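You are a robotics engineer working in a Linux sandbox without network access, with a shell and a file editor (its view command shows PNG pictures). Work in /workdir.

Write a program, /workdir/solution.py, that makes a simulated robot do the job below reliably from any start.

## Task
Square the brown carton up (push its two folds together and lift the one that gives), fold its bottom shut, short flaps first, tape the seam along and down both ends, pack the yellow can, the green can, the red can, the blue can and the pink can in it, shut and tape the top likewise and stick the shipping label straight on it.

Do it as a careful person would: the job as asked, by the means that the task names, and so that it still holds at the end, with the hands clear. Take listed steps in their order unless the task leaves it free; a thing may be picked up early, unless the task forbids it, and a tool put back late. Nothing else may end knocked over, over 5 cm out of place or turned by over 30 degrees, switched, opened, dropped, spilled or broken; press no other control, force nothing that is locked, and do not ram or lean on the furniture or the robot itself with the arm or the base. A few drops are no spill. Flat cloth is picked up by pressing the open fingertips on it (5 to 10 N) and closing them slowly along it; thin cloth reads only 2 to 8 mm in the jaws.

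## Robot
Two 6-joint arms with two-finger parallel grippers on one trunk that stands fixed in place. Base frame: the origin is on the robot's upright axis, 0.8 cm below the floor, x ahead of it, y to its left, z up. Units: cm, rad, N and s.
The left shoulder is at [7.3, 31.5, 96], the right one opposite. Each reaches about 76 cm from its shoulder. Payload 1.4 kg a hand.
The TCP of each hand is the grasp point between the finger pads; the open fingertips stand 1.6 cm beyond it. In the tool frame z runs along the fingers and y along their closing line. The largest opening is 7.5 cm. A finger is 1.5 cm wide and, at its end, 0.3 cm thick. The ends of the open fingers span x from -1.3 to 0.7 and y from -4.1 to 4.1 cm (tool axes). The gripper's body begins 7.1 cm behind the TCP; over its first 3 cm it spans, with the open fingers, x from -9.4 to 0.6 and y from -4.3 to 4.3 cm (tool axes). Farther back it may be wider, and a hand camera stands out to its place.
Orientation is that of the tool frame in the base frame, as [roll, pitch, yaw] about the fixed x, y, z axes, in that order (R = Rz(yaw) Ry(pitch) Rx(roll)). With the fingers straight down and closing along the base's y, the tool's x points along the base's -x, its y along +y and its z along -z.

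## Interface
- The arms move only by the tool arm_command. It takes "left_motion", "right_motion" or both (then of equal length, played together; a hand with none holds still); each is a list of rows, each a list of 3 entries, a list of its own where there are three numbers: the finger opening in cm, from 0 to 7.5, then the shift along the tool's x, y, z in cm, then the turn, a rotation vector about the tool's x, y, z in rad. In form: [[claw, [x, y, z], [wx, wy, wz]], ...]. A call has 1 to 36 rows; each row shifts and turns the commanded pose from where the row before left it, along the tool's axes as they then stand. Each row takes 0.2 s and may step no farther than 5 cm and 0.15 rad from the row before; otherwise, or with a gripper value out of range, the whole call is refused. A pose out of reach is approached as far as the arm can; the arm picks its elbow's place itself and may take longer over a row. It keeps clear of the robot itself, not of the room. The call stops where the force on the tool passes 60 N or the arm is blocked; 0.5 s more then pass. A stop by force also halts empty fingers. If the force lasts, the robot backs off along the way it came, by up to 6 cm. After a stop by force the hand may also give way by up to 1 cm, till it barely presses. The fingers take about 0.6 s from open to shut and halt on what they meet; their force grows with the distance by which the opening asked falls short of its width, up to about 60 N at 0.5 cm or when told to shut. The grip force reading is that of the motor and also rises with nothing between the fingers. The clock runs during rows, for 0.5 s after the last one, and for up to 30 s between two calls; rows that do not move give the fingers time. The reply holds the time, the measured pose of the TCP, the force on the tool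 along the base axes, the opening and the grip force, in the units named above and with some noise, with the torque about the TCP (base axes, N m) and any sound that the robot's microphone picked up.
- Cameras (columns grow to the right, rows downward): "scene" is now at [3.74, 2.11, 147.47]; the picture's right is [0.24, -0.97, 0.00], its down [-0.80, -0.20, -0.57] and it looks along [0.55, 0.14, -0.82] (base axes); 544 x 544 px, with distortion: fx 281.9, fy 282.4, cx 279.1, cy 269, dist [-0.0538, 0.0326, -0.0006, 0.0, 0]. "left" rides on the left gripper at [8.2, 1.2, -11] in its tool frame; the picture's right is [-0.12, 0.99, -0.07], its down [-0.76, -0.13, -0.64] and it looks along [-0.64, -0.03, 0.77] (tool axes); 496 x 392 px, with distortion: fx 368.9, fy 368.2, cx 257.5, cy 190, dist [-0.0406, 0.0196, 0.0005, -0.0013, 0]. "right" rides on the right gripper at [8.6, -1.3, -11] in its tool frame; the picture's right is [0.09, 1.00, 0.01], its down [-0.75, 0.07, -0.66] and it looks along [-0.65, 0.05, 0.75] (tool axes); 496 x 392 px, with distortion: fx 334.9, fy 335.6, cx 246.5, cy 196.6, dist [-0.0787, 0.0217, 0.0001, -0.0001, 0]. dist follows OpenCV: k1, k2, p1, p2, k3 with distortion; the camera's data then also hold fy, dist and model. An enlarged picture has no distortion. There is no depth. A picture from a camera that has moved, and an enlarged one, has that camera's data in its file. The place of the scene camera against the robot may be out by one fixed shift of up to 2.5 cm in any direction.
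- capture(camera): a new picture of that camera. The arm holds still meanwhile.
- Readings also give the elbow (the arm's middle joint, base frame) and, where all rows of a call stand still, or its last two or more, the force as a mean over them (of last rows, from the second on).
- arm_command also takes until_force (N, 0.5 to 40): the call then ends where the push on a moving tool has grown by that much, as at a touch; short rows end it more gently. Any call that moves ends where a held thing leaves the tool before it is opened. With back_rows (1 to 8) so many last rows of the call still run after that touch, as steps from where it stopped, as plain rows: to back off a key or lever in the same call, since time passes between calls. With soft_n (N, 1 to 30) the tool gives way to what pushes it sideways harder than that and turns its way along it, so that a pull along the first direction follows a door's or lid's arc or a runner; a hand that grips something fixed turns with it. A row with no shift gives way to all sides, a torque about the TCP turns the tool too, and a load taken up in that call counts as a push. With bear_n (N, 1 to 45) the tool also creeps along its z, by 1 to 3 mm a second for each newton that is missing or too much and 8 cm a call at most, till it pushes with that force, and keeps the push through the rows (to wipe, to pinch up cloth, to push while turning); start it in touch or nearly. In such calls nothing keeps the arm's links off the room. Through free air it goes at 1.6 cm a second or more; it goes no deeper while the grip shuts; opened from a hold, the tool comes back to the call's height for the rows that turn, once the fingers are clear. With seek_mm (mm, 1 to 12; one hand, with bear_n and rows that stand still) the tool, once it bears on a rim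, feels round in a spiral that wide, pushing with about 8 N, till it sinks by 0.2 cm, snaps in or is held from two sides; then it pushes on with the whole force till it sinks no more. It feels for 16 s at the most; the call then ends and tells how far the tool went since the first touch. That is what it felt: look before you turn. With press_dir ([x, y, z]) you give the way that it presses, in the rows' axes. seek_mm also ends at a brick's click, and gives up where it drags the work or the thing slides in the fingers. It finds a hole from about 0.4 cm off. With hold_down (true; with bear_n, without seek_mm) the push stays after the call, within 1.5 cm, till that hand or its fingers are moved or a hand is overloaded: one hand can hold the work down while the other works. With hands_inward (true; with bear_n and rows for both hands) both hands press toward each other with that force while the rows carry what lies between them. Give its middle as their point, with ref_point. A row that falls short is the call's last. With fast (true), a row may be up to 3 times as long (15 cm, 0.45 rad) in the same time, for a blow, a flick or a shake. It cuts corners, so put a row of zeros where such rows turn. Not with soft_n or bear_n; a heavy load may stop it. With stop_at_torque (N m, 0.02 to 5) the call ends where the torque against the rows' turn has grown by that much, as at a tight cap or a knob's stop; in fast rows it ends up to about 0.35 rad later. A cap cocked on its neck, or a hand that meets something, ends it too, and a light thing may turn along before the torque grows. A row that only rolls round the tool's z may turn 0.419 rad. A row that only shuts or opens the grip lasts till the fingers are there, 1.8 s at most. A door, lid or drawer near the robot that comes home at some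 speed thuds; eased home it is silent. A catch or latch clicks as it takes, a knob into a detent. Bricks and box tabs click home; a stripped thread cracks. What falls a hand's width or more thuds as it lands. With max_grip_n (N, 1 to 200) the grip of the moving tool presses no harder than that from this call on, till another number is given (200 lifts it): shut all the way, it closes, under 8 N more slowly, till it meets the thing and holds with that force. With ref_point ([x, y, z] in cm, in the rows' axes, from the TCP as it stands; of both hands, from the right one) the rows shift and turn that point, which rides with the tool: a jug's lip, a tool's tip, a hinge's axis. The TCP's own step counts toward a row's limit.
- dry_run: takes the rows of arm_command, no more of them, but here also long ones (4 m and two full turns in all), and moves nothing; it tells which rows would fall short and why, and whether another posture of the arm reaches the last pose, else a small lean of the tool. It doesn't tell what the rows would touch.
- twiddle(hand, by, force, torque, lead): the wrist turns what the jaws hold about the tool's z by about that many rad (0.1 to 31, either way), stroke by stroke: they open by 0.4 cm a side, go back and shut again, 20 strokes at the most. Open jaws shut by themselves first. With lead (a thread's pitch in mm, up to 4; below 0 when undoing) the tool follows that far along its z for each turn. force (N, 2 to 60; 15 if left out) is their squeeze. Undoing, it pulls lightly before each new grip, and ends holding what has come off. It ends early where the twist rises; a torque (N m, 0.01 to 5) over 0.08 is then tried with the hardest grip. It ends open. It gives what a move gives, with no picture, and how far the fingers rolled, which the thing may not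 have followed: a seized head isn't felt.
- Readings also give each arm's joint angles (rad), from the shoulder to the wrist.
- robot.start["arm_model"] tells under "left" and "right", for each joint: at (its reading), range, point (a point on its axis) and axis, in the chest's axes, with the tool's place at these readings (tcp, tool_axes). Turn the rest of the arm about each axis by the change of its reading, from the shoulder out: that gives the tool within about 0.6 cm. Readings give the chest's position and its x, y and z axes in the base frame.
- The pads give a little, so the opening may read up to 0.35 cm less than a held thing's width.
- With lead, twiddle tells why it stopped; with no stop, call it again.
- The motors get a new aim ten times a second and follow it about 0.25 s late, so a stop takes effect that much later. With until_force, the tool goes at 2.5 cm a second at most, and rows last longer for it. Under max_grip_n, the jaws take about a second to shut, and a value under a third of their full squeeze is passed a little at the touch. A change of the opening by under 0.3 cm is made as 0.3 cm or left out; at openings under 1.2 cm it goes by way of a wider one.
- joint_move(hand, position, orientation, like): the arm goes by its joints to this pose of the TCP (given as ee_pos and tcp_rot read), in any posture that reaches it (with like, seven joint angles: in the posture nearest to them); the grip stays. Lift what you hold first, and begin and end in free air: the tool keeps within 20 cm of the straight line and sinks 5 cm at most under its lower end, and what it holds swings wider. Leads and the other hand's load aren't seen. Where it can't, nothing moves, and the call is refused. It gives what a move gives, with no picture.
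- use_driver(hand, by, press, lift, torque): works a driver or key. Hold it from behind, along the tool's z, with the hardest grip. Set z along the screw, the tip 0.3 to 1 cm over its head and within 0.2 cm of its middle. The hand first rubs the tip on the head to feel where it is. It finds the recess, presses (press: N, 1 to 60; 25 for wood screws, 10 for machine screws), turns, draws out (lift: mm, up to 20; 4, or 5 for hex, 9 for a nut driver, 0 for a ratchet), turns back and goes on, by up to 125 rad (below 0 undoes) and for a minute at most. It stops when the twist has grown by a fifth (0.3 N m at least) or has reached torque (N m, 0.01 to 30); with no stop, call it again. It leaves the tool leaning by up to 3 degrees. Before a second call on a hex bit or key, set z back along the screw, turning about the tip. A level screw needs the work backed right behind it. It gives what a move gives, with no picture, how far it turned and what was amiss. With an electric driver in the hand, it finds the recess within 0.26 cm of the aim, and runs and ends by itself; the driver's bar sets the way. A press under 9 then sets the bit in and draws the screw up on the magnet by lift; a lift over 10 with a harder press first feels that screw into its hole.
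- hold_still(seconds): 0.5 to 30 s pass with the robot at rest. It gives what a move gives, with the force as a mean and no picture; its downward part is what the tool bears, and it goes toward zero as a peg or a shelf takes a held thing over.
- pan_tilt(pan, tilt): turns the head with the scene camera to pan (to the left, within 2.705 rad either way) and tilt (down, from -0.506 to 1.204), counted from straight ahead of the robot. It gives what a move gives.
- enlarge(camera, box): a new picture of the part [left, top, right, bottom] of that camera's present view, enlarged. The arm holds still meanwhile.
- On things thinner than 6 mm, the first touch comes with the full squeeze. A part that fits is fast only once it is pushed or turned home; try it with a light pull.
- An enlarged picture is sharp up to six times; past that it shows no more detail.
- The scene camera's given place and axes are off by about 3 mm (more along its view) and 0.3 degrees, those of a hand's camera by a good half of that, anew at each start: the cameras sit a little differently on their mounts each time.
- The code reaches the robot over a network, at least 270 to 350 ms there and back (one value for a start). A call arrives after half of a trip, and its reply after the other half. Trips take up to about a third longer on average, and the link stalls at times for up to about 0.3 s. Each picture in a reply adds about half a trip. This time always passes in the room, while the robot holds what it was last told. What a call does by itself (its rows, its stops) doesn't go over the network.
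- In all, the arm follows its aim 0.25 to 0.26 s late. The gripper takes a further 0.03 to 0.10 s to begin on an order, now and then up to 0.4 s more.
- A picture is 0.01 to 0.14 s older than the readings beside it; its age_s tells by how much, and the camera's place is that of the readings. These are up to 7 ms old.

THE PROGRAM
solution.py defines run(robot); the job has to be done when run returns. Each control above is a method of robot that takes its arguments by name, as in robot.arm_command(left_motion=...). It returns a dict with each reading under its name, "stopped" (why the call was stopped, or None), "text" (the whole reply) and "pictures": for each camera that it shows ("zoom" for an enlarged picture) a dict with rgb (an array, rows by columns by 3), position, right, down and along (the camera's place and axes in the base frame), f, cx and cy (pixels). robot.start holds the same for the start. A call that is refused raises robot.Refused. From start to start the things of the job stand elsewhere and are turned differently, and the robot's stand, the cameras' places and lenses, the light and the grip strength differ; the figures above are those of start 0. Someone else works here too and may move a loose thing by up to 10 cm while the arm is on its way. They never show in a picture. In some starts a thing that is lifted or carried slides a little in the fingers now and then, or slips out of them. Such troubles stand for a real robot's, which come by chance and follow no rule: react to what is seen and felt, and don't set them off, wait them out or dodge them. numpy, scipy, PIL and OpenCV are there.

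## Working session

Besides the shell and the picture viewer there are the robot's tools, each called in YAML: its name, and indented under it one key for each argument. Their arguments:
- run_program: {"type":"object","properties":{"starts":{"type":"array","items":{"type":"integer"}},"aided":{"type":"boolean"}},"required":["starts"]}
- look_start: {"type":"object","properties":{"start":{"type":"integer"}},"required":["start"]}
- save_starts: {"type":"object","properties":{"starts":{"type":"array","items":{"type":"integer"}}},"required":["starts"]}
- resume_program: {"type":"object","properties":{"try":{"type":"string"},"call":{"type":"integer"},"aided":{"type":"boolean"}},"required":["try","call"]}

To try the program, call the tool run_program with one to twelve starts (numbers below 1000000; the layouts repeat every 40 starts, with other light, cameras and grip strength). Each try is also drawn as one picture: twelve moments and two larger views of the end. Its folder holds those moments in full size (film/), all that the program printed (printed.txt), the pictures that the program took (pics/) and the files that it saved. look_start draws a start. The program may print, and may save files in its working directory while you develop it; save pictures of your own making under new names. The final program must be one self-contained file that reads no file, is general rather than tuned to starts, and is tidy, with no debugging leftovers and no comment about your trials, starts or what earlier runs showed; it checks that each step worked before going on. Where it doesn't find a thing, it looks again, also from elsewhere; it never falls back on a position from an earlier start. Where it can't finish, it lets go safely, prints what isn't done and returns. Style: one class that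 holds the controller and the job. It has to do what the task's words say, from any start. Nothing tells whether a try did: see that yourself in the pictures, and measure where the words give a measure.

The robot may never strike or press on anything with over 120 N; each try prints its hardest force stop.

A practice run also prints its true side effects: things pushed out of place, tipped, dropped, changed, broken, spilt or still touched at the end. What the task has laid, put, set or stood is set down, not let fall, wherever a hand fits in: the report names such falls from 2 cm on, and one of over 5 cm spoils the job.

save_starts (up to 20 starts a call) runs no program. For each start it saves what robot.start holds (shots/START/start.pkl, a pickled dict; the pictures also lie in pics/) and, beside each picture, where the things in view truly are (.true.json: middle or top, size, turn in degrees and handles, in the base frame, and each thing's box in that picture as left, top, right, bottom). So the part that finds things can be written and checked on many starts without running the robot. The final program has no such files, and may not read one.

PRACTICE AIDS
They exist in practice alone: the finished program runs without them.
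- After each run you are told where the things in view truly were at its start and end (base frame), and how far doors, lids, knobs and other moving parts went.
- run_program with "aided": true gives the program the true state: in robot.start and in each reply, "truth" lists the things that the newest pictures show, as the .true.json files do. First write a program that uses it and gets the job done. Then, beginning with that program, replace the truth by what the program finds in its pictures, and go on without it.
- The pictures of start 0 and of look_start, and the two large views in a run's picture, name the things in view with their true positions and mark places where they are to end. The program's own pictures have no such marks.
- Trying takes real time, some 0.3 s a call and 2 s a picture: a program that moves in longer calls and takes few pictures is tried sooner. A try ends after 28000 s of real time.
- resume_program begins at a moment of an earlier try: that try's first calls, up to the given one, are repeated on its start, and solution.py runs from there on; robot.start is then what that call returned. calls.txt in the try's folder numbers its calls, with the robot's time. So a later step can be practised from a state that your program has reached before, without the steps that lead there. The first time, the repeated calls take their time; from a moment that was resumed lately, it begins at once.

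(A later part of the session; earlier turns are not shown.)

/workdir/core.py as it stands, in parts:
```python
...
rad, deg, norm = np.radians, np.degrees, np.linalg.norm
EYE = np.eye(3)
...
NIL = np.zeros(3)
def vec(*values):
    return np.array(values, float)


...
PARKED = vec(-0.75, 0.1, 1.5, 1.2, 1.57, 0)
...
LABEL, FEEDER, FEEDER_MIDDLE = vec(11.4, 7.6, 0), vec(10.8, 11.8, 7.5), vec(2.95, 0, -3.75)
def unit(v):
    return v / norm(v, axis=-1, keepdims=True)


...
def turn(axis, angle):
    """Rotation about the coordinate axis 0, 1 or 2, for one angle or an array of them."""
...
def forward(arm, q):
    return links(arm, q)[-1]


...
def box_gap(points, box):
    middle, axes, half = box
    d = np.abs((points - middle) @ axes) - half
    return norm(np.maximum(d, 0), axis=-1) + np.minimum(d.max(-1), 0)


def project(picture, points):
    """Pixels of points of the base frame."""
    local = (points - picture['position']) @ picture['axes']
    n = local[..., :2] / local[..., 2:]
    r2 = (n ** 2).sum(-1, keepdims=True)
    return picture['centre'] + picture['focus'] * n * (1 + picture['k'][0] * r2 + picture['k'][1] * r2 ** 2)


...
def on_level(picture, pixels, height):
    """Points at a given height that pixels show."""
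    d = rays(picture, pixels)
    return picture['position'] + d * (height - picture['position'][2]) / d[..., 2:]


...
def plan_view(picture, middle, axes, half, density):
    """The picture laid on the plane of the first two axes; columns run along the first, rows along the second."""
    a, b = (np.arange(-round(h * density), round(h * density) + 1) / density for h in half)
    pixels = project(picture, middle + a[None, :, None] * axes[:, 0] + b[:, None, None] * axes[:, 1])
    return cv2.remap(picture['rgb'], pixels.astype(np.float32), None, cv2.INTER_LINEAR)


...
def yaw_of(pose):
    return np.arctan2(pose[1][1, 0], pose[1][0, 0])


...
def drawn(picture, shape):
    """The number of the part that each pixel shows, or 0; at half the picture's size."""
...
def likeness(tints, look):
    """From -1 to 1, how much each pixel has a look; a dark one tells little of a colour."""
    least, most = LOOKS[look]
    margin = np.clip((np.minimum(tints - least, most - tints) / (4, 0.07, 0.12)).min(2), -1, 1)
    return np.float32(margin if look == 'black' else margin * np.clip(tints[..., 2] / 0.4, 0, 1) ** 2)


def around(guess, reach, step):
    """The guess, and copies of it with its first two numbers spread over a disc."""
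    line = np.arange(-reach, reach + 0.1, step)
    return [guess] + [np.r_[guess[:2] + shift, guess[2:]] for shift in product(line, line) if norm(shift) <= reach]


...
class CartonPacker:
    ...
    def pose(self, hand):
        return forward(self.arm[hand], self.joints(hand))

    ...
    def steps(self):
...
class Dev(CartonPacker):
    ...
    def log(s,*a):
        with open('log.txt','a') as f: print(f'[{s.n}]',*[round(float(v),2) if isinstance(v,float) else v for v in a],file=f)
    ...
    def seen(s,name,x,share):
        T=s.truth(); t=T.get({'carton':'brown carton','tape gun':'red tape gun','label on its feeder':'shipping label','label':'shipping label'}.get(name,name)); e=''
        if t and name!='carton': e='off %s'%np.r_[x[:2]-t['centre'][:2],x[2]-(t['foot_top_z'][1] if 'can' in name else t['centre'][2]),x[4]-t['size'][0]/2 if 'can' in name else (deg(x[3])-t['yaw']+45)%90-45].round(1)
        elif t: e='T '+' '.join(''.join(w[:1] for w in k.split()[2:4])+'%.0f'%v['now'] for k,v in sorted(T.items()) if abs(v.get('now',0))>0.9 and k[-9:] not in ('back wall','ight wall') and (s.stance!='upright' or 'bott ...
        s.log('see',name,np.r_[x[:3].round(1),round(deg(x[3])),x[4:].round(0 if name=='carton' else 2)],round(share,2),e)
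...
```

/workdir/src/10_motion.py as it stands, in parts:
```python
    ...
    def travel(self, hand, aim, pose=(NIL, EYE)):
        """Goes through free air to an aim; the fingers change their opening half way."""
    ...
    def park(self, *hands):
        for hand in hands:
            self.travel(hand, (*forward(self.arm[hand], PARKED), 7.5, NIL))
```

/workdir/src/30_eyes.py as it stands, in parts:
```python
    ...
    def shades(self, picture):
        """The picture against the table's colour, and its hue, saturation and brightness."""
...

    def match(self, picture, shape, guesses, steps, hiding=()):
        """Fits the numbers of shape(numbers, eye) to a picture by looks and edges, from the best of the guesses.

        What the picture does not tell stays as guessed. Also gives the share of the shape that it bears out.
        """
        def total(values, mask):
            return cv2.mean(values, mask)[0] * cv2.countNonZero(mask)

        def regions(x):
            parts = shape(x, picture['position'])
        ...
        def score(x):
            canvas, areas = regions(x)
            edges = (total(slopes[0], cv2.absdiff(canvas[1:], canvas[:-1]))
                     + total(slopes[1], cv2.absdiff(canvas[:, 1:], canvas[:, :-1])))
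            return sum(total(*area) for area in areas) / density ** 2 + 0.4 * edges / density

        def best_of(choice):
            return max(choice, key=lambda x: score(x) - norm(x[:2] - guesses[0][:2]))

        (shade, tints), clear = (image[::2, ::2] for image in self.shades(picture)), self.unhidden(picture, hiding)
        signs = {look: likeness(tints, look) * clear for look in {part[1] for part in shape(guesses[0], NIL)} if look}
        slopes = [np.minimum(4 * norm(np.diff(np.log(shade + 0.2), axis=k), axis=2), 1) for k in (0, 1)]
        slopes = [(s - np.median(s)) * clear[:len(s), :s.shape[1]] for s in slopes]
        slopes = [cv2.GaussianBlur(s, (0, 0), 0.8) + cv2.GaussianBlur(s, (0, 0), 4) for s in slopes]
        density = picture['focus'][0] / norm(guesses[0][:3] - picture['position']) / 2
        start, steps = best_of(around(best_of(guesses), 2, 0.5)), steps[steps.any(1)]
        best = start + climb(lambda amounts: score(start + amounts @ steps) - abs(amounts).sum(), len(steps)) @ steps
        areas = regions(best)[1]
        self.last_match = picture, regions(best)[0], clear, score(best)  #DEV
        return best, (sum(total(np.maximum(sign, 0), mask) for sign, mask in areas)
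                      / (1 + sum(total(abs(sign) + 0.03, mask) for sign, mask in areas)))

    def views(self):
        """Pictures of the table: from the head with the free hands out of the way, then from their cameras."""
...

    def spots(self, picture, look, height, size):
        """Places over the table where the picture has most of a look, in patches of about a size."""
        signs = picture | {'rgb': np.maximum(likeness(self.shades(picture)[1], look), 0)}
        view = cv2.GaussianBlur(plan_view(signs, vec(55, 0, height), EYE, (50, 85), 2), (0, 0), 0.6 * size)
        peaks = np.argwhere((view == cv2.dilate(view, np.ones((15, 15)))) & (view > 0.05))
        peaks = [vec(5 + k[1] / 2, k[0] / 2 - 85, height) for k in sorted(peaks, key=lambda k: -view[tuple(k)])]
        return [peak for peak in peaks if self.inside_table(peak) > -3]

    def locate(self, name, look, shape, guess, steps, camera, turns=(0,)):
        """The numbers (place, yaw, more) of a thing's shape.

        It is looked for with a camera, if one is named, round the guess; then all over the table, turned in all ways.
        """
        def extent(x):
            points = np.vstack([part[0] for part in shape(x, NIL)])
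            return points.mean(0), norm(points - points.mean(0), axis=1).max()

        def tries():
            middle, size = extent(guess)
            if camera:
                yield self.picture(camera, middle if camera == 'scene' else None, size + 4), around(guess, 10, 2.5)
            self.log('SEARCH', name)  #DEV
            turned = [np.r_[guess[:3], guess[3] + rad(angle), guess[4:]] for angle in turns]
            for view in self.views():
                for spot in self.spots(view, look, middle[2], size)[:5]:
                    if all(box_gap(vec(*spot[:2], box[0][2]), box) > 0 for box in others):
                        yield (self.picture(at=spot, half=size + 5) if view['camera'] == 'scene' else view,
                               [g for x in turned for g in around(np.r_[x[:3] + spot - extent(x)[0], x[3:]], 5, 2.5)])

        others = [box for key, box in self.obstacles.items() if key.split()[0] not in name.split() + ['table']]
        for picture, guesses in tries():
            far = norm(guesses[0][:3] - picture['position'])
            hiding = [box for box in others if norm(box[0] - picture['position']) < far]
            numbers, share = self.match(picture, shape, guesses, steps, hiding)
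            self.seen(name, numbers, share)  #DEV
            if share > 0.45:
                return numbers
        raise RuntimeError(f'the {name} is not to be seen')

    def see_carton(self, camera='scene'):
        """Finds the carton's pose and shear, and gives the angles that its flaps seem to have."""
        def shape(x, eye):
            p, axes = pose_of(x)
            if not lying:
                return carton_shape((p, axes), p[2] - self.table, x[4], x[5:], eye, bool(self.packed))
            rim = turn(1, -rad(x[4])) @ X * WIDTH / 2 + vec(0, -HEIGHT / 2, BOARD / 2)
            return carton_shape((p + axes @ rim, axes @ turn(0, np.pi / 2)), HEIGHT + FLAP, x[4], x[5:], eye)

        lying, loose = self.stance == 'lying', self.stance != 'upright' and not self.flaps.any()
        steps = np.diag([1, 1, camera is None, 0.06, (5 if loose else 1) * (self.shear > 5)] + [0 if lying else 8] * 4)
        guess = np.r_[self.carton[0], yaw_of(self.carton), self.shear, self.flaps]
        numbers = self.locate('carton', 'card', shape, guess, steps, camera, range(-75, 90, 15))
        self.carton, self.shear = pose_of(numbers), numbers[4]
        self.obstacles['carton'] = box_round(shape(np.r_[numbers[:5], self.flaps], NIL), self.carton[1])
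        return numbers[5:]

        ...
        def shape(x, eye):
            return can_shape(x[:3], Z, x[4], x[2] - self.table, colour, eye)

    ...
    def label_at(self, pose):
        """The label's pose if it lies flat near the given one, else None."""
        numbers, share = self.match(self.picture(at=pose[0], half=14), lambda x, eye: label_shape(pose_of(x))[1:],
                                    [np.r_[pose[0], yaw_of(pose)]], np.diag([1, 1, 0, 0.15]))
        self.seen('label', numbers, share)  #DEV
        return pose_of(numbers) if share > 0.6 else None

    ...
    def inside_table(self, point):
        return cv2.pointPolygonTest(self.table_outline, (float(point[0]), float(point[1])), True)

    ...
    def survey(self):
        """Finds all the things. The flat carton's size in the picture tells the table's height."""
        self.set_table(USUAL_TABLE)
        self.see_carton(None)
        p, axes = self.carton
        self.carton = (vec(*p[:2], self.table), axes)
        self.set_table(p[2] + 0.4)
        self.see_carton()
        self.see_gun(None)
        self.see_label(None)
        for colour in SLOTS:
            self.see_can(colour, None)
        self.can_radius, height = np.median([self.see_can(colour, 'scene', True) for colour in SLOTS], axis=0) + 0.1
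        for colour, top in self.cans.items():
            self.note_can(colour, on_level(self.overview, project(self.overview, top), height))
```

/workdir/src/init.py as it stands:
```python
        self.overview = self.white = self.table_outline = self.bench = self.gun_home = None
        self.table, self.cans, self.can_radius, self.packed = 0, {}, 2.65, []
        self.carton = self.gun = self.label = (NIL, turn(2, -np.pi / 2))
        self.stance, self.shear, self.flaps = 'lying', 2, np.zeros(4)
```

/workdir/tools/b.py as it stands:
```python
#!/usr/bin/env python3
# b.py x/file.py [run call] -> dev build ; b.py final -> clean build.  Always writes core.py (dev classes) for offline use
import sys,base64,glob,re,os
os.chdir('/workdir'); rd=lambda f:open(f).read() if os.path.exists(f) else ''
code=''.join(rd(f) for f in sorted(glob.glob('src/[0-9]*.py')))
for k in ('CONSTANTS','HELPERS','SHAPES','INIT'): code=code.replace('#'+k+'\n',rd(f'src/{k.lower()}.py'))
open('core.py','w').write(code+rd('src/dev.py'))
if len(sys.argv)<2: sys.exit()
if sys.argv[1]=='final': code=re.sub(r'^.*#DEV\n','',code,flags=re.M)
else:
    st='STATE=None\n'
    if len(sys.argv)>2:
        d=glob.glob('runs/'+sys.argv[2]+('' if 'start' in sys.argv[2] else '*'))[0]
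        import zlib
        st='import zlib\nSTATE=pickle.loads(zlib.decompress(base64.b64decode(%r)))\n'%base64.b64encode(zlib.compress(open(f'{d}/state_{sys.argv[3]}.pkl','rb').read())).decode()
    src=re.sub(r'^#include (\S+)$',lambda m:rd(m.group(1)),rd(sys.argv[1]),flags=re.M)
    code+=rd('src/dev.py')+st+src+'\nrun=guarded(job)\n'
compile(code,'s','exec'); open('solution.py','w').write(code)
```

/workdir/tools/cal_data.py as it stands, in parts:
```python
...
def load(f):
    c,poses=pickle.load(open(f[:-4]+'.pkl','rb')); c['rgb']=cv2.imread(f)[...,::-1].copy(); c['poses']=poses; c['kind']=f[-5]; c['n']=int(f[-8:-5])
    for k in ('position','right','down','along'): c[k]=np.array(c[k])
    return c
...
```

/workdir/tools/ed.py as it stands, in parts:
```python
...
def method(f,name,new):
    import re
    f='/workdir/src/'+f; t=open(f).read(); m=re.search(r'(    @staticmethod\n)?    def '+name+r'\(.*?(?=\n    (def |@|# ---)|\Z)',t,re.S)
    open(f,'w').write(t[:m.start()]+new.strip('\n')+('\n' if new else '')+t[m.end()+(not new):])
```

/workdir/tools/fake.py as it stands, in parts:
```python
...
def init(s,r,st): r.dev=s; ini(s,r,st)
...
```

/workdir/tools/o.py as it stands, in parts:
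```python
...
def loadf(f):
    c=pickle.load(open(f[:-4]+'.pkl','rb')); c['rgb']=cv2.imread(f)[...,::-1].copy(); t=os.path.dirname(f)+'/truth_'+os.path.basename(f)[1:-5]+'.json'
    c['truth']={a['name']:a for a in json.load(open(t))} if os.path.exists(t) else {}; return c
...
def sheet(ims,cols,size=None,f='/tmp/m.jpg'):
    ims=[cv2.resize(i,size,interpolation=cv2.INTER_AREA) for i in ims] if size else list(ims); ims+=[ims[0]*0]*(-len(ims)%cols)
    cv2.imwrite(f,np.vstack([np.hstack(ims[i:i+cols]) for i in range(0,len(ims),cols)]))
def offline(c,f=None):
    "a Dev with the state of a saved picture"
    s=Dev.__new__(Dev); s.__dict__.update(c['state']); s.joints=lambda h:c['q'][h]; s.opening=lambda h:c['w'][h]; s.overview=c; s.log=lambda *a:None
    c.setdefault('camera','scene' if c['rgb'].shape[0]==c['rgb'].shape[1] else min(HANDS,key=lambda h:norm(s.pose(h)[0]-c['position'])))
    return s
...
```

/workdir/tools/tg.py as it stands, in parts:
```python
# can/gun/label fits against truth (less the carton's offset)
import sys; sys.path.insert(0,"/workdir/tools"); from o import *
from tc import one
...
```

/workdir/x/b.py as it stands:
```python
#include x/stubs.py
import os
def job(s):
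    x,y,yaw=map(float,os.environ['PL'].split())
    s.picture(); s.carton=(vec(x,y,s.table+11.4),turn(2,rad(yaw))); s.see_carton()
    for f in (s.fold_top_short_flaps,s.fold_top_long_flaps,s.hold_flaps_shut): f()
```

```bash
cd /workdir && cat > /tmp/e.py <<'E'
import sys; sys.path.insert(0,"/workdir/tools"); from ed import *
sub('init.py',"        self.carton = self.gun = self.label = (NIL, turn(2, -np.pi / 2))\n","        self.carton, self.gun, self.label = ((height * Z, turn(2, -np.pi / 2)) for height in (0, 2.9, FEEDER[2]))\n")
sub('30_eyes.py',"def see_carton(self, camera='scene'):","def see_carton(self, camera='scene', any_height=False):",
"        steps = np.diag([1, 1, camera is None, 0.06, (5 if loose else 1) * (self.shear > 5)] + [0 if lying else 8] * 4)\n",
"        steps = np.diag([1, 1, 0, 0.06, (5 if loose else 1) * (self.shear > 5)] + [0 if lying else 8] * 4)\n        steps[2, :3] = 2 * any_height * unit(self.carton[0] + 7.5 * self.carton[1][:, 0] - self.overview['position'])\n",
"        self.see_carton(None)\n        p, axes = self.carton\n","        self.see_carton(None)\n        self.see_carton(any_height=True)\n        p, axes = self.carton\n")
method('30_eyes.py','spots','''
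    def spots(self, picture, look, height, size):
        """Places over the table where the picture has patches of a look and of about a radius, the clearest first."""
        signs = picture | {'rgb': np.maximum(likeness(self.shades(picture)[1], look), 0)}
        view = plan_view(signs, vec(55, 0, height), EYE, (50, 85), 2)
        view = cv2.GaussianBlur(view, (0, 0), 0.6 * size) - 1.5 * cv2.GaussianBlur(view, (0, 0), 2.5 * size)
        peaks = np.argwhere((view == cv2.dilate(view, np.ones((15, 15)))) & (view > 0.03))
        peaks = [vec(5 + k[1] / 2, k[0] / 2 - 85, height) for k in sorted(peaks, key=lambda k: -view[tuple(k)])]
        return [peak for peak in peaks if self.inside_table(peak) > 0]
''')
sub('10_motion.py',"""        for hand in hands:
            self.travel(hand, (*forward(self.arm[hand], PARKED), 7.5, NIL))""","""        for hand in hands:
            if norm(self.posture[hand] - PARKED) > 0.1:
                self.travel(hand, (*forward(self.arm[hand], PARKED), 7.5, NIL))""")
E
python3 /tmp/e.py && python3 tools/b.py && cat > tools/ts.py <<'E'
# offline survey on overview pictures (zooms emulated by cropping)
import sys; sys.path.insert(0,"/workdir/tools"); from o import *
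def crop(c,at,half):
    size=c['rgb'].shape[0]; r=min(size/2,half*c['focus'][0]/((at-c['position'])@c['axes'][:,2])); u=np.clip(project(c,at),r,size-r); k=size/(2*r)
    M=np.float32([[k,0,-(u[0]-r)*k],[0,k,-(u[1]-r)*k]])
    return c|{'rgb':cv2.warpAffine(c['rgb'],M,(size,size),flags=cv2.INTER_CUBIC),'focus':c['focus']*k,'centre':(c['centre']-(u-r))*k}
for d in [d for a in sys.argv[1:] for d in sorted(glob.glob('/workdir/runs/'+a+'*'))]:
    f=[f for f in sorted(glob.glob(d+'/p0[6-9]?s.jpg'))][0]; c=loadf(f); c['camera']='scene'
    T={a['name']:a for t in sorted(glob.glob(d+'/truth_0[0-7]*.json')) for a in json.load(open(t))}
    s=offline(c); s.reading={'truth':list(T.values())}; out=[]
    s.obstacles={k:v for k,v in s.obstacles.items() if k in('table','leaflet')}
    exec('if 1:\n'+open('/workdir/src/init.py').read().split('\n',1)[1],globals(),{'self':s})
    s.log=lambda *a:out.append(' '.join(str(v) for v in a))
    s.picture=lambda camera='scene',at=None,half=None:c if at is None else crop(c,at,half); s.views=lambda:[c]
    t=time.time()
    try: s.survey()
    except RuntimeError as e: out.append('FAIL '+str(e))
    tb=T['yellow can']['foot_top_z'][0]; e0=np.median([s.cans[k][:2]-T[k+' can']['centre'][:2] for k in s.cans],0) if s.cans else 0
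    er=lambda p,n:(round(float(norm(p[0][:2]-e0-T[n]['centre'][:2])),1),round((deg(yaw_of(p))-T[n]['yaw']+180)%360-180)) if n in T else None
    print(d[14:],'%.0fs'%(time.time()-t),'table %.1f'%(s.table-tb),'n',sum('see' in l for l in out),'carton',er(s.carton,'brown carton'),'gun',er(s.gun,'red tape gun'),'label',er(s.label,'shipping label'),'cans',[round(float(norm(s.cans[k][:2]-e0-T[k+' can']['centre'][:2])),1) for k in s.cans],[l for l in out if 'FAIL' in l],flush=True)
    if os.environ.get('V'): print('\n'.join(out))
E
(python3 tools/ts.py 086 > /tmp/a.txt 2>&1 &  python3 tools/ts.py 085 > /tmp/b.txt 2>&1; wait); cat /tmp/a.txt /tmp/b.txt | cut -c1-200
```

```text
086_start80 3s table -0.9 n 15 carton (0.1, 0) gun (7.3, -179) label (0.9, -89) cans [0.2, 0.1, 0.0, 0.3, 0.5] []
086_start81 3s table -0.3 n 15 carton (0.2, 0) gun (0.6, 0) label (91.4, -149) cans [0.1, 0.1, 0.1, 0.3, 0.1] []
086_start83 3s table -0.2 n 15 carton (0.3, 1) gun (0.6, 0) label (0.5, -90) cans [0.2, 0.3, 0.1, 0.1, 0.2] []
086_start84 3s table -0.3 n 15 carton (0.3, 1) gun (0.9, 0) label (2.6, 178) cans [0.3, 0.0, 0.1, 0.1, 0.7] []
086_start85 3s table -0.8 n 15 carton (0.5, 0) gun (1.4, 0) label (3.9, 170) cans [0.1, 0.0, 0.2, 0.2, 0.0] []
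086_start86 3s table -1.4 n 15 carton (0.8, 0) gun (1.9, 0) label (28.5, -8) cans [0.6, 0.5, 0.1, 0.2, 0.8] []
086_start88 3s table -1.0 n 15 carton (0.3, 0) gun (1.3, 0) label (0.9, 90) cans [0.2, 0.3, 0.2, 0.2, 0.2] []
086_start89 3s table -1.0 n 15 carton (0.8, 0) gun (1.5, 0) label (1.1, 90) cans [0.1, 0.3, 0.5, 0.5, 0.1] []
086_start90 3s table -0.3 n 15 carton (0.3, 0) gun (0.9, 0) label (0.6, 90) cans [0.2, 0.3, 0.0, 0.1, 0.4] []
086_start95 3s table -0.7 n 15 carton (0.1, 0) gun (0.8, 0) label (41.9, 145) cans [0.2, 0.2, 0.0, 0.1, 0.2] []
085_start41 3s table -0.6 n 15 carton (0.1, 0) gun (0.7, -1) label (0.2, 90) cans [0.1, 0.0, 0.2, 0.1, 0.2] []
085_start43 2s table -0.5 n 10 carton (0.4, 1) gun (1.1, 1) label (0.7, -91) cans [0.3, 0.3, 0.2] ['FAIL the blue can is not to be seen']
085_start44 3s table -0.3 n 15 carton (0.6, 1) gun (1.1, 0) label (3.3, 91) cans [0.3, 0.1, 0.4, 0.1, 0.8] []
085_start46 3s table -0.6 n 15 carton (0.4, 0) gun (1.1, 0) label (0.6, 91) cans [0.2, 0.2, 0.2, 0.2, 0.3] []
085_start49 3s table -0.3 n 15 carton (0.6, 0) gun (1.2, 0) label (0.8, 90) cans [0.1, 0.2, 0.4, 0.3, 0.1] []
085_start51 3s table -0.5 n 15 carton (0.2, 0) gun (1.2, 1) label (0.9, 91) cans [0.1, 0.1, 0.1, 0.5, 0.1] []
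085_start52 3s table -0.0 n 15 carton (0.2, 0) gun (0.7, -1) label (0.3, 90) cans [0.1, 0.1, 0.1, 0.1, 0.2] []
085_start53 3s table -1.0 n 15 carton (0.5, 0) gun (1.4, 1) label (0.9, 90) cans [0.3, 0.3, 72.8, 0.3, 0.0] []
085_start54 3s table -0.9 n 15 carton (0.3, 0) gun (1.3, 0) label (0.9, 90) cans [0.1, 0.1, 0.2, 0.1, 0.1] []
085_start55 3s table -0.6 n 15 carton (0.2, 1) gun (0.8, 1) label (40.5, 179) cans [0.0, 0.0, 0.1, 0.2, 0.4] []
```

```bash
cd /workdir && rm -f /tmp/m.jpg; python3 - <<'E'
import sys; sys.path.insert(0,"/workdir/tools"); from o import *
ims=[]
for d in '086_start80 086_start81 086_start86 086_start95 085_start43 085_start53'.split():
    f=sorted(glob.glob('runs/'+d+'/p0[6-9]?s.jpg'))[0]; ims.append(cv2.resize(cv2.imread(f)[110:400],None,fx=1.4,fy=1.4))
sheet(ims,2)
E
```

```text
(no output)
```

View /tmp/m.jpg

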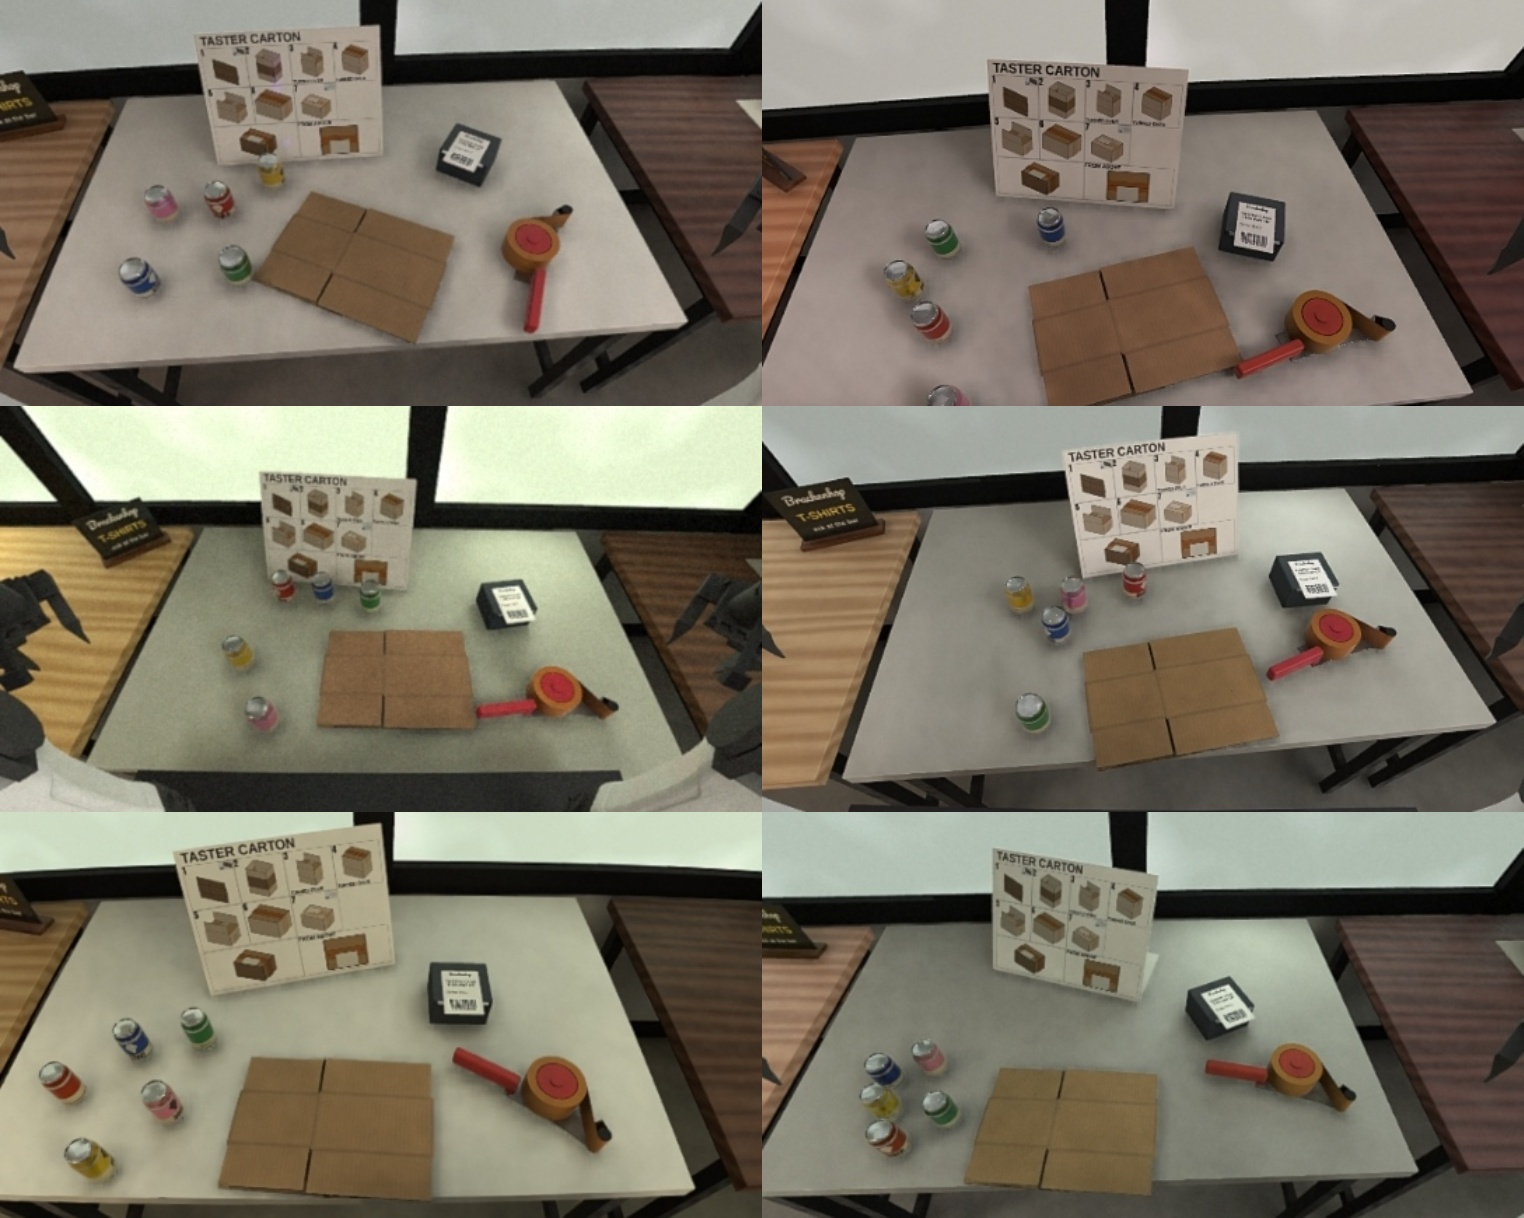

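```bash
cd /workdir && cat > /tmp/e.py <<'E'
import sys; sys.path.insert(0,"/workdir/tools"); from ed import *
sub('30_eyes.py',"def match(self, picture, shape, guesses, steps, hiding=()):","def match(self, picture, shape, guesses, reach, steps, hiding=()):",
'''"""Fits the numbers of shape(numbers, eye) to a picture by looks and edges, from the best of the guesses.''','''"""Fits the numbers of shape(numbers, eye) to a picture by looks and edges, within reach of one of the guesses.''',
"""        def best_of(choice):
            return max(choice, key=lambda x: score(x) - norm(x[:2] - guesses[0][:2]))
""","""        def best_near(guess, *spread):
            return max(around(guess, *spread), key=lambda x: score(x) - norm(x[:2] - guess[:2]))
""",
"        start, steps = best_of(around(best_of(guesses), 2, 0.5)), steps[steps.any(1)]\n",
"        start = max((best_near(best_near(guess, reach, 2.5), 2, 0.5) for guess in guesses), key=score)\n        steps = steps[steps.any(1)]\n",
"[np.r_[pose[0], yaw_of(pose)]], np.diag","[np.r_[pose[0], yaw_of(pose)]], 0, np.diag")
method('30_eyes.py','spots','''
    def spots(self, picture, look, height, size):
        """Places over the table where the picture has patches of a look and of about a radius, the clearest first."""
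        signs = picture | {'rgb': np.maximum(likeness(self.shades(picture)[1], look), 0)}
        view = plan_view(signs, vec(55, 0, height), EYE, (50, 85), 2)
        view *= cv2.fillConvexPoly(0 * view, np.int32(2 * (self.table_outline - vec(5, -85))), 1)
        view = cv2.GaussianBlur(view, (0, 0), 0.8 * size) - cv2.GaussianBlur(view, (0, 0), 2.5 * size)
        peaks = np.argwhere((view == cv2.dilate(view, np.ones((15, 15)))) & (view > 0.02))
        peaks = [vec(5 + k[1] / 2, k[0] / 2 - 85, height) for k in sorted(peaks, key=lambda k: -view[tuple(k)])]
        return [peak for peak in peaks if self.inside_table(peak) > 0]

    def spill(self, picture, parts, look):
        """How much of the rim round a shape has a look."""
        inside = np.uint8(drawn(picture, parts) > 0)
        rim = cv2.dilate(inside, np.ones((25, 25))) - inside
        return cv2.mean(np.maximum(likeness(self.shades(picture)[1][::2, ::2], look), 0), rim)[0]
''')
method('30_eyes.py','locate','''
    def locate(self, name, look, shape, guess, steps, camera, turns=(0,)):
        """The numbers (place, yaw, more) of a thing's shape.

        It is looked for with a camera, if one is named, round the guess; then all over the table, turned in all ways.
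        """
        def extent(x):
            points = np.vstack([part[0] for part in shape(x, NIL)])
            return points.mean(0), norm(points - points.mean(0), axis=1).max()

        def fitted(picture, guesses, reach):
            far = norm(guesses[0][:3] - picture['position'])
            hiding = [box for box in others if norm(box[0] - picture['position']) < far]
            return self.match(picture, shape, guesses, reach, steps, hiding)

        def found_at(spot, view):
            picture = self.picture(at=spot, half=size + 5) if view['camera'] == 'scene' else view
            turned = [np.r_[guess[:3], guess[3] + rad(angle), guess[4:]] for angle in turns]
            x, borne_out = fitted(picture, [np.r_[x[:3] + spot - extent(x)[0], x[3:]] for x in turned], 5)
            self.seen(name, x, borne_out); self.log('spill', self.spill(picture, shape(x, picture['position']), look))  #DEV
            return x, borne_out - self.spill(picture, shape(x, picture['position']), look)

        others = [box for key, box in self.obstacles.items() if key.split()[0] not in name.split() + ['table']]
        middle, size = extent(guess)
        if camera:
            numbers, share = fitted(self.picture(camera, middle if camera == 'scene' else None, size + 4), [guess], 10)
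            self.seen(name, numbers, share)  #DEV
            if share > 0.45:
                return numbers
        self.log('SEARCH', name)  #DEV
        for view in self.views():
            spots = [spot for spot in self.spots(view, look, middle[2], size)
                     if all(box_gap(vec(*spot[:2], box[0][2]), box) > 0 for box in others)]
            finds = [found_at(spot, view) for spot in spots[:3]]
            numbers, share = max(finds, key=lambda find: find[1], default=(guess, 0))
            if share > 0.4:
                return numbers
        raise RuntimeError(f'the {name} is not to be seen')
''')
E
python3 /tmp/e.py && python3 tools/b.py && (V=1 python3 tools/ts.py 086 084_start{0,1,2}  > /tmp/a.txt 2>&1 & V=1 python3 tools/ts.py 085 084_start{3,4,5,6,7,8,9} > /tmp/b.txt 2>&1; wait); cat /tmp/a.txt /tmp/b.txt | grep -v "^see\|^SEARCH\|^spill" | cut -c1-200
```

```text
086_start80 7s table -1.1 n 19 carton (0.1, 0) gun (0.8, 0) label (0.7, 91) cans [0.1, 0.1, 0.1, 0.4, 0.3] []
086_start81 8s table -0.3 n 22 carton (0.2, 0) gun (0.6, 0) label (93.2, -89) cans [0.1, 0.1, 0.1, 0.3, 0.1] []
086_start83 8s table -0.3 n 24 carton (0.3, 1) gun (0.8, 1) label (0.5, 91) cans [0.2, 0.1, 0.2, 0.1, 0.0] []
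086_start84 8s table -0.3 n 22 carton (0.3, 1) gun (0.9, 0) label (0.6, -91) cans [0.3, 0.0, 0.1, 0.1, 0.7] []
086_start85 7s table -0.3 n 21 carton (0.2, 0) gun (0.9, 0) label (109.3, -144) cans [0.1, 0.0, 0.3, 0.1, 0.3] []
086_start86 7s table -1.4 n 22 carton (0.8, 0) gun (1.9, 0) label (1.4, 90) cans [0.6, 0.5, 0.1, 0.2, 0.8] []
086_start88 8s table -0.9 n 22 carton (0.2, 0) gun (1.2, 0) label (0.8, 90) cans [0.2, 0.3, 0.2, 0.1, 0.2] []
086_start89 8s table -0.8 n 21 carton (0.6, 0) gun (1.2, 0) label (0.7, 90) cans [0.1, 0.3, 0.4, 0.4, 0.1] []
086_start90 8s table -0.3 n 22 carton (0.3, 0) gun (0.8, 0) label (0.6, 90) cans [0.2, 0.3, 0.0, 0.1, 0.4] []
086_start95 7s table -0.7 n 19 carton (0.0, 0) gun (0.8, 0) label (0.6, 91) cans [0.2, 0.1, 0.0, 0.1, 0.2] []
085_start41 8s table -0.6 n 22 carton (0.1, 0) gun (0.7, -1) label (48.2, -160) cans [0.1, 0.0, 0.2, 0.1, 0.2] []
085_start43 8s table -0.4 n 22 carton (0.8, 1) gun (1.3, 0) label (0.8, 91) cans [0.3, 0.3, 0.2, 0.2, 0.1] []
085_start44 6s table -0.5 n 18 carton (0.3, 1) gun (1.0, 1) label (0.8, -89) cans [0.3, 0.0, 0.2, 0.2, 0.7] []
085_start46 7s table -0.6 n 21 carton (0.4, 0) gun (1.0, 0) label (0.6, 91) cans [0.2, 0.2, 0.2, 0.2, 0.3] []
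085_start49 9s table -0.2 n 21 carton (0.5, 0) gun (0.9, 0) label (0.7, 91) cans [0.2, 0.2, 0.3, 0.3, 0.1] []
085_start51 8s table -0.3 n 21 carton (0.5, 1) gun (1.0, 0) label (0.6, 91) cans [0.2, 0.2, 0.0, 0.3, 0.2] []
085_start52 8s table -0.1 n 22 carton (0.3, 0) gun (1.0, 0) label (0.5, 89) cans [0.2, 0.1, 0.1, 0.1, 0.1] []
085_start53 7s table -1.0 n 20 carton (0.2, 0) gun (1.2, 1) label (2.2, 93) cans [0.2, 0.3, 75.8, 0.3, 0.0] []
085_start54 7s table -0.7 n 23 carton (0.3, 0) gun (1.1, 0) label (0.7, 90) cans [0.1, 0.2, 0.3, 0.0, 0.1] []
085_start55 7s table -0.7 n 19 carton (0.2, 1) gun (1.0, 0) label (0.7, 91) cans [0.0, 0.0, 0.1, 0.2, 0.3] []
084_start41 8s table -0.3 n 24 carton (0.2, 0) gun (0.6, -1) label (46.8, -161) cans [0.2, 0.2, 0.1, 0.2, 0.3] []
084_start43 8s table -0.1 n 22 carton (0.6, 0) gun (0.7, 0) label (0.5, 91) cans [0.2, 0.2, 0.1, 0.2, 0.1] []
084_start44 6s table -0.3 n 18 carton (0.5, 1) gun (1.2, 0) label (0.8, -91) cans [0.5, 0.2, 0.3, 0.1, 1.0] []
084_start45 7s table -0.1 n 22 carton (0.3, 0) gun (0.8, 0) label (36.1, 123) cans [0.2, 0.0, 0.1, 0.1, 0.1] []
084_start46 6s table 0.0 n 19 carton (0.2, 0) gun (0.7, 0) label (0.3, 89) cans [0.1, 0.1, 0.1, 0.1, 0.2] []
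084_start48 6s table -0.7 n 19 carton (0.4, 0) gun (1.1, 0) label (0.8, 89) cans [0.2, 0.3, 0.2, 0.1, 0.3] []
084_start49 7s table 0.0 n 21 carton (0.3, 0) gun (0.7, 0) label (0.4, 90) cans [0.1, 0.2, 0.3, 0.2, 0.2] []
084_start50 7s table -0.3 n 21 carton (0.3, 0) gun (1.1, 0) label (0.7, 90) cans [0.1, 0.1, 0.0, 0.1, 0.4] []
084_start53 7s table -1.2 n 20 carton (0.1, 0) gun (1.2, 1) label (0.8, 92) cans [0.3, 0.2, 75.7, 0.5, 0.0] []
084_start60 8s table -0.4 n 21 carton (0.4, 1) gun (0.7, 0) label (0.4, 89) cans [0.1, 0.1, 0.0, 0.0, 0.2] []
```

```bash
cd /workdir && rm -f /tmp/m.jpg; sed -i 's/^    t=time.time()$/    t=time.time(); s.seen=lambda n,x,sh:(Dev.seen(s,n,x,sh),os.environ.get("I","~") in n and IM.append(overlay(s,"%s %.2f"%(d[-2:],sh))))/; s/^def crop/IM=[]\ndef crop/' tools/ts.py; echo 'if IM: sheet(IM,6,(260,260))' >> tools/ts.py; V=1 I=label python3 tools/ts.py 086_start81 086_start84 086_start85 085_start44 085_start53 | grep -A1 "see label\|see red" | sed 's/  */ /g' | paste - - | cut -c1-170
```

```text
see label on its feeder [103. 53.5 81.6 166. ] 0.86 off [47.2 81. -0.3 0.9]	spill 0.38896152655073535
see label on its feeder [ 82.3 -66.7 81.6 86. ] 0.69 off [ 26.5 -39.2 -0.3 11.2]	spill 0.3189787783338814
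see label on its feeder [ 34. -52.6 81.6 4. ] 0.63 off [-21.8 -25.1 -0.3 19.3]	spill 0.378141241492137
--	see red can [36.5 34.5 83.1 0. 2.65] 0.68 off [ 0.5 0.2 -0.1 -0.1]
spill 0.0	see red can [70.7 74.5 83.1 0. 2.65] 0.34 off [34.7 40.2 -0.1 -0.1]
spill 0.019465761307738565	see red can [37.4 71. 83.1 0. 2.65] 0.12 off [ 1.4 36.7 -0.1 -0.1]
spill 0.03203740402807349	--
see red can [36.7 34.7 82.6 0. 2.65] 0.72 off [ 0.7 0.4 -0.6 -0.1]	see blue can [59.9 15.1 80.2 0. 2.65] 0.87 off [ 2.4 0.7 -3. -0.1]
--	see label on its feeder [ 41.7 -74.3 80.4 84. ] 0.75 off [-17.3 -41.6 -0.3 16.3]
spill 0.45428655460855377	see label on its feeder [ 73.3 -63.1 80.4 -95. ] 0.5 off [ 14.3 -30.4 -0.3 16.7]
spill 0.15430355328625173	see label on its feeder [ 59.8 -33.2 80.4 157. ] 0.58 off [ 0.8 -0.5 -0.3 -0.6]
spill 0.046276095943716386	--
see red can [43.6 50.9 81.9 0. 2.65] 0.57 off [ 0.5 -0.1 0.2 -0.1]	spill 0.0
see red can [65.9 1.5 81.9 0. 2.65] 0.27 off [ 22.8 -49.5 0.2 -0.1]	spill 0.0
--	see red can [44. 51.5 80.7 0. 2.52] 0.69 off [ 0.9 0.5 -1. -0.2]
see blue can [44.3 36.9 80.8 0. 2.52] 0.87 off [ 0.8 0.2 -0.9 -0.2]	--
see label on its feeder [ 77.5 -70.1 80.3 67. ] 0.73 off [ 27.4 -34.5 -0.3 10.9]	spill 0.30524586310332125
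see label on its feeder [ 40.1 -72.4 80.3 91. ] 0.67 off [-10. -36.8 -0.3 34.9]	spill 0.3682247673529204
see label on its feeder [106.2 58.6 80.3 92. ] 0.83 off [56.1 94.2 -0.3 35.5]	spill 0.37409492758759677
--	see red can [58.9 10.9 81.8 0. 2.65] 0.69 off [ 0.9 0.4 -0.5 0.1]
spill 0.0	see red can [71.5 21. 81.8 0. 2.65] 0.0 off [13.5 10.5 -0.5 0.1]
spill 0.008076212710067112	see red can [41.7 22.4 81.8 0. 2.65] 0.15 off [-16.3 11.9 -0.5 0.1]
spill 0.0	--
see red can [58.6 10.6 81.7 0. 2.31] 0.83 off [ 0.6 0.1 -0.6 -0.2]	see blue can [33. 46.8 81.5 0. 2.31] 0.84 off [ 0.4 0.2 -0.8 -0.2]
--	see label on its feeder [ 42.4 -60.4 80.2 264. ] 0.62 off [-16.6 -27.7 -0.5 15.6]
spill 0.31830091318653386	see label on its feeder [ 70.1 -63. 80.2 -95. ] 0.57 off [ 11.1 -30.3 -0.5 17.4]
spill 0.30238855307763335	see label on its feeder [ 59.9 -33.4 80.2 159. ] 0.59 off [ 0.9 -0.7 -0.5 0.9]
spill 0.10343796435552403	--
see red can [43.6 51.1 81.7 0. 2.65] 0.53 off [ 0.5 0.1 -0. -0.1]	spill 0.0
--	see red can [44.1 51.8 80.4 0. 2.63] 0.59 off [ 1. 0.8 -1.3 -0.1]
see blue can [45.4 38.1 78.7 0. 2.65] 0.78 off [ 1.9 1.4 -3. -0.1]	--
see label on its feeder [ 64.5 -21.6 80.5 27. ] 0.65 off [-1.4 -0.7 -1. 2.6]	spill 0.03963163651472673
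see label on its feeder [ 82.6 -60.3 80.5 62. ] 0.71 off [ 16.7 -39.4 -1. 38.1]	spill 0.2648895637359821
see label on its feeder [ 52.1 -44.9 80.5 -60. ] 0.66 off [-13.8 -24. -1. 6. ]	spill 0.35071332882113426
--	see red can [ 50.6 -25.5 82. 0. 2.65] 0.75 off [ 15.6 -73. -0.4 0. ]
spill 0.12070389271538737	see red can [35. 47.9 82. 0. 2.65] 0.42 off [ 0. 0.4 -0.4 0. ]
spill 0.0	--
see red can [ 50.7 -25.6 81.8 0. 2.65] 0.76 off [ 15.7 -73.1 -0.6 0. ]	see blue can [50.5 55. 81.3 0. 2.52] 0.78 off [ 0.3 1.2 -1.1 -0.1]
```

View /tmp/m.jpg

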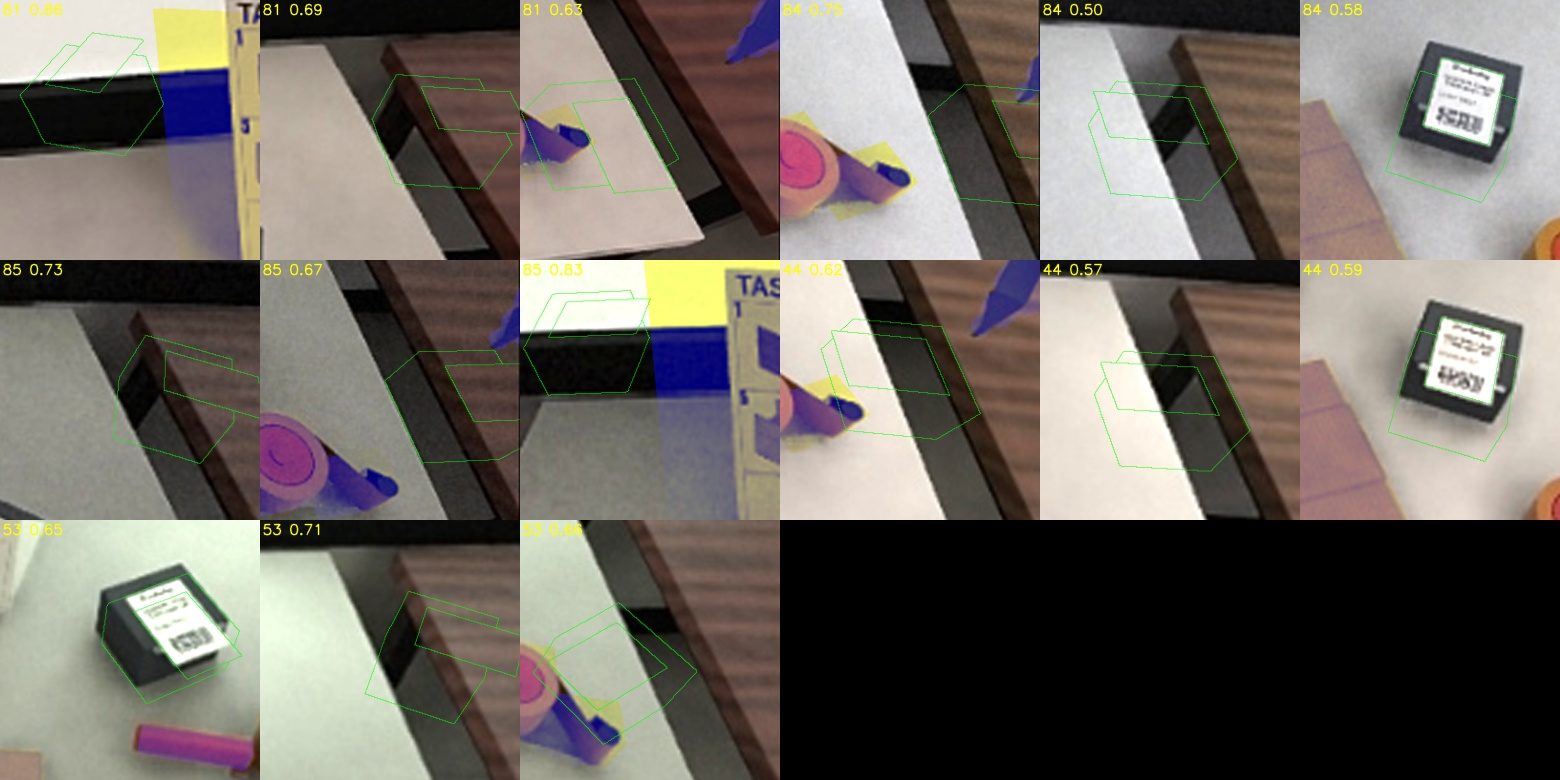

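```bash
cd /workdir && cat > /tmp/e.py <<'E'
import sys; sys.path.insert(0,"/workdir/tools"); from ed import *
method('30_eyes.py','spots','''
    def spots(self, picture, look, height, size):
        """Places at a height where patches of a look and of about a radius show against the table, the best first."""
        signs = picture | {'rgb': np.maximum(likeness(self.shades(picture)[1], look), 0)}
        view = plan_view(signs, vec(55, 0, self.table), EYE, (50, 85), 2)
        view *= cv2.fillConvexPoly(0 * view, np.int32(2 * (self.table_outline - vec(5, -85))), 1)
        view = cv2.GaussianBlur(view, (0, 0), size) - cv2.GaussianBlur(view, (0, 0), 3 * size)
        peaks = np.argwhere((view == cv2.dilate(view, np.ones((15, 15)))) & (view > 0.02))
        return [on_level(picture, project(picture, vec(5 + column / 2, row / 2 - 85, self.table)), height)
                for row, column in sorted(peaks, key=lambda peak: -view[tuple(peak)])]
''')
sub('30_eyes.py',"for x in turned], 5)","for x in turned], 7.5)","total(abs(sign) + 0.03, mask)","total(np.maximum(abs(sign), 0.2), mask)","if share > 0.4:","if share > 0.35:")
E
python3 /tmp/e.py && python3 tools/b.py && (V=1 python3 tools/ts.py 086 084_start4  > /tmp/a.txt 2>&1 & V=1 python3 tools/ts.py 085 084_start{5,6} > /tmp/b.txt 2>&1; wait); cat /tmp/a.txt /tmp/b.txt | grep -v "^see\|^SEARCH\|^spill" | cut -c1-200
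```

```text
086_start80 6s table -1.0 n 16 carton (0.1, 0) gun (0.7, -1) label (0.8, 91) cans [0.1, 0.1, 0.0, 0.4, 0.3] []
086_start81 7s table -0.5 n 17 carton (0.2, 0) gun (0.9, -1) label (0.4, 90) cans [0.2, 0.2, 0.1, 0.3, 0.1] []
086_start83 8s table -0.2 n 20 carton (0.3, 1) gun (0.7, 0) label (0.6, 91) cans [0.1, 0.2, 0.1, 0.1, 0.1] []
086_start84 7s table -0.4 n 18 carton (0.3, 1) gun (1.1, 0) label (0.7, 90) cans [0.3, 0.1, 0.1, 0.1, 0.7] []
086_start85 6s table -0.3 n 18 carton (0.5, 0) gun (0.8, 0) label (0.5, 91) cans [0.0, 0.0, 0.2, 0.1, 0.4] []
086_start86 6s table -1.3 n 18 carton (0.9, 1) gun (1.8, 0) label (1.4, 91) cans [0.4, 0.6, 0.2, 0.3, 0.6] []
086_start88 7s table -0.9 n 20 carton (0.2, 0) gun (1.1, 0) label (0.7, 90) cans [0.1, 0.3, 0.1, 0.1, 0.2] []
086_start89 6s table -1.2 n 16 carton (0.7, 0) gun (1.5, 0) label (1.1, 90) cans [0.1, 0.3, 0.5, 0.6, 0.1] []
086_start90 7s table -0.4 n 19 carton (0.3, 1) gun (0.9, 0) label (0.7, 90) cans [0.1, 0.2, 0.0, 0.2, 0.3] []
086_start95 6s table -0.9 n 17 carton (0.1, 1) gun (1.0, 0) label (0.7, 91) cans [0.1, 0.1, 0.0, 0.2, 0.1] []
084_start41 6s table -0.4 n 17 carton (0.1, 0) gun (0.6, 0) label (0.2, 90) cans [0.2, 0.2, 0.1, 0.1, 0.3] []
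084_start43 7s table -0.4 n 19 carton (0.5, 1) gun (1.0, 0) label (0.5, 90) cans [0.3, 0.1, 0.2, 0.1, 0.0] []
084_start44 6s table -0.4 n 16 carton (0.8, 0) gun (1.4, 0) label (0.9, 90) cans [0.4, 0.0, 0.4, 0.3, 0.9] []
084_start45 6s table -0.5 n 19 carton (0.5, 0) gun (1.2, 0) label (0.8, 90) cans [0.0, 0.1, 0.2, 0.2, 0.1] []
084_start46 6s table -0.0 n 18 carton (0.1, 0) gun (0.8, 0) label (0.4, 91) cans [0.1, 0.2, 0.2, 0.1, 0.1] []
084_start48 6s table -0.8 n 17 carton (0.6, 0) gun (1.5, 0) label (1.1, 89) cans [0.3, 0.3, 0.3, 0.3, 0.3] []
084_start49 6s table -0.1 n 17 carton (0.1, 0) gun (0.6, 0) label (0.2, 90) cans [0.2, 0.1, 0.1, 0.2, 0.1] []
085_start41 6s table -0.5 n 17 carton (0.2, 0) gun (0.6, -1) label (0.2, 90) cans [0.1, 0.1, 0.1, 0.2, 0.3] []
085_start43 8s table -0.6 n 20 carton (0.7, 1) gun (1.2, 0) label (0.8, 90) cans [0.3, 0.2, 0.3, 0.2, 0.0] []
085_start44 6s table -0.6 n 16 carton (0.4, 1) gun (1.2, 0) label (0.8, 90) cans [0.3, 0.2, 0.2, 0.1, 0.7] []
085_start46 7s table -0.5 n 19 carton (0.3, 0) gun (1.0, 0) label (0.5, 91) cans [0.2, 0.2, 0.2, 0.2, 0.3] []
085_start49 6s table 0.2 n 16 carton (0.4, 0) gun (0.7, 0) label (0.4, 90) cans [0.2, 0.2, 0.3, 0.3, 0.2] []
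085_start51 7s table -0.6 n 18 carton (0.1, 0) gun (1.1, 0) label (0.8, 91) cans [0.1, 0.2, 0.1, 0.2, 0.2] []
085_start52 10s table 0.1 n 21 carton (0.1, 0) gun (0.4, -1) label (0.1, 89) cans [0.1, 0.0, 0.1, 0.1, 0.1] []
085_start53 6s table -1.2 n 17 carton (0.6, 0) gun (1.6, 0) label (1.1, 91) cans [0.2, 0.4, 76.2, 0.0, 0.1] []
085_start54 7s table -0.7 n 21 carton (0.3, 0) gun (1.0, 0) label (0.7, 91) cans [0.2, 0.1, 0.2, 0.0, 0.1] []
085_start55 6s table -0.4 n 16 carton (0.1, 1) gun (0.8, 1) label (0.5, 90) cans [0.0, 0.0, 0.1, 0.1, 0.2] []
084_start50 5s table -0.5 n 16 carton (0.2, 0) gun (1.0, 0) label (0.8, 92) cans [0.2, 0.0, 0.1, 0.3, 0.4] []
084_start53 6s table -1.4 n 17 carton (0.7, 0) gun (1.8, 1) label (1.3, 90) cans [0.2, 0.4, 76.4, 0.0, 0.2] []
084_start60 8s table -0.5 n 19 carton (0.4, 1) gun (0.8, 0) label (0.4, 88) cans [0.2, 0.0, 0.1, 0.1, 0.4] []
```

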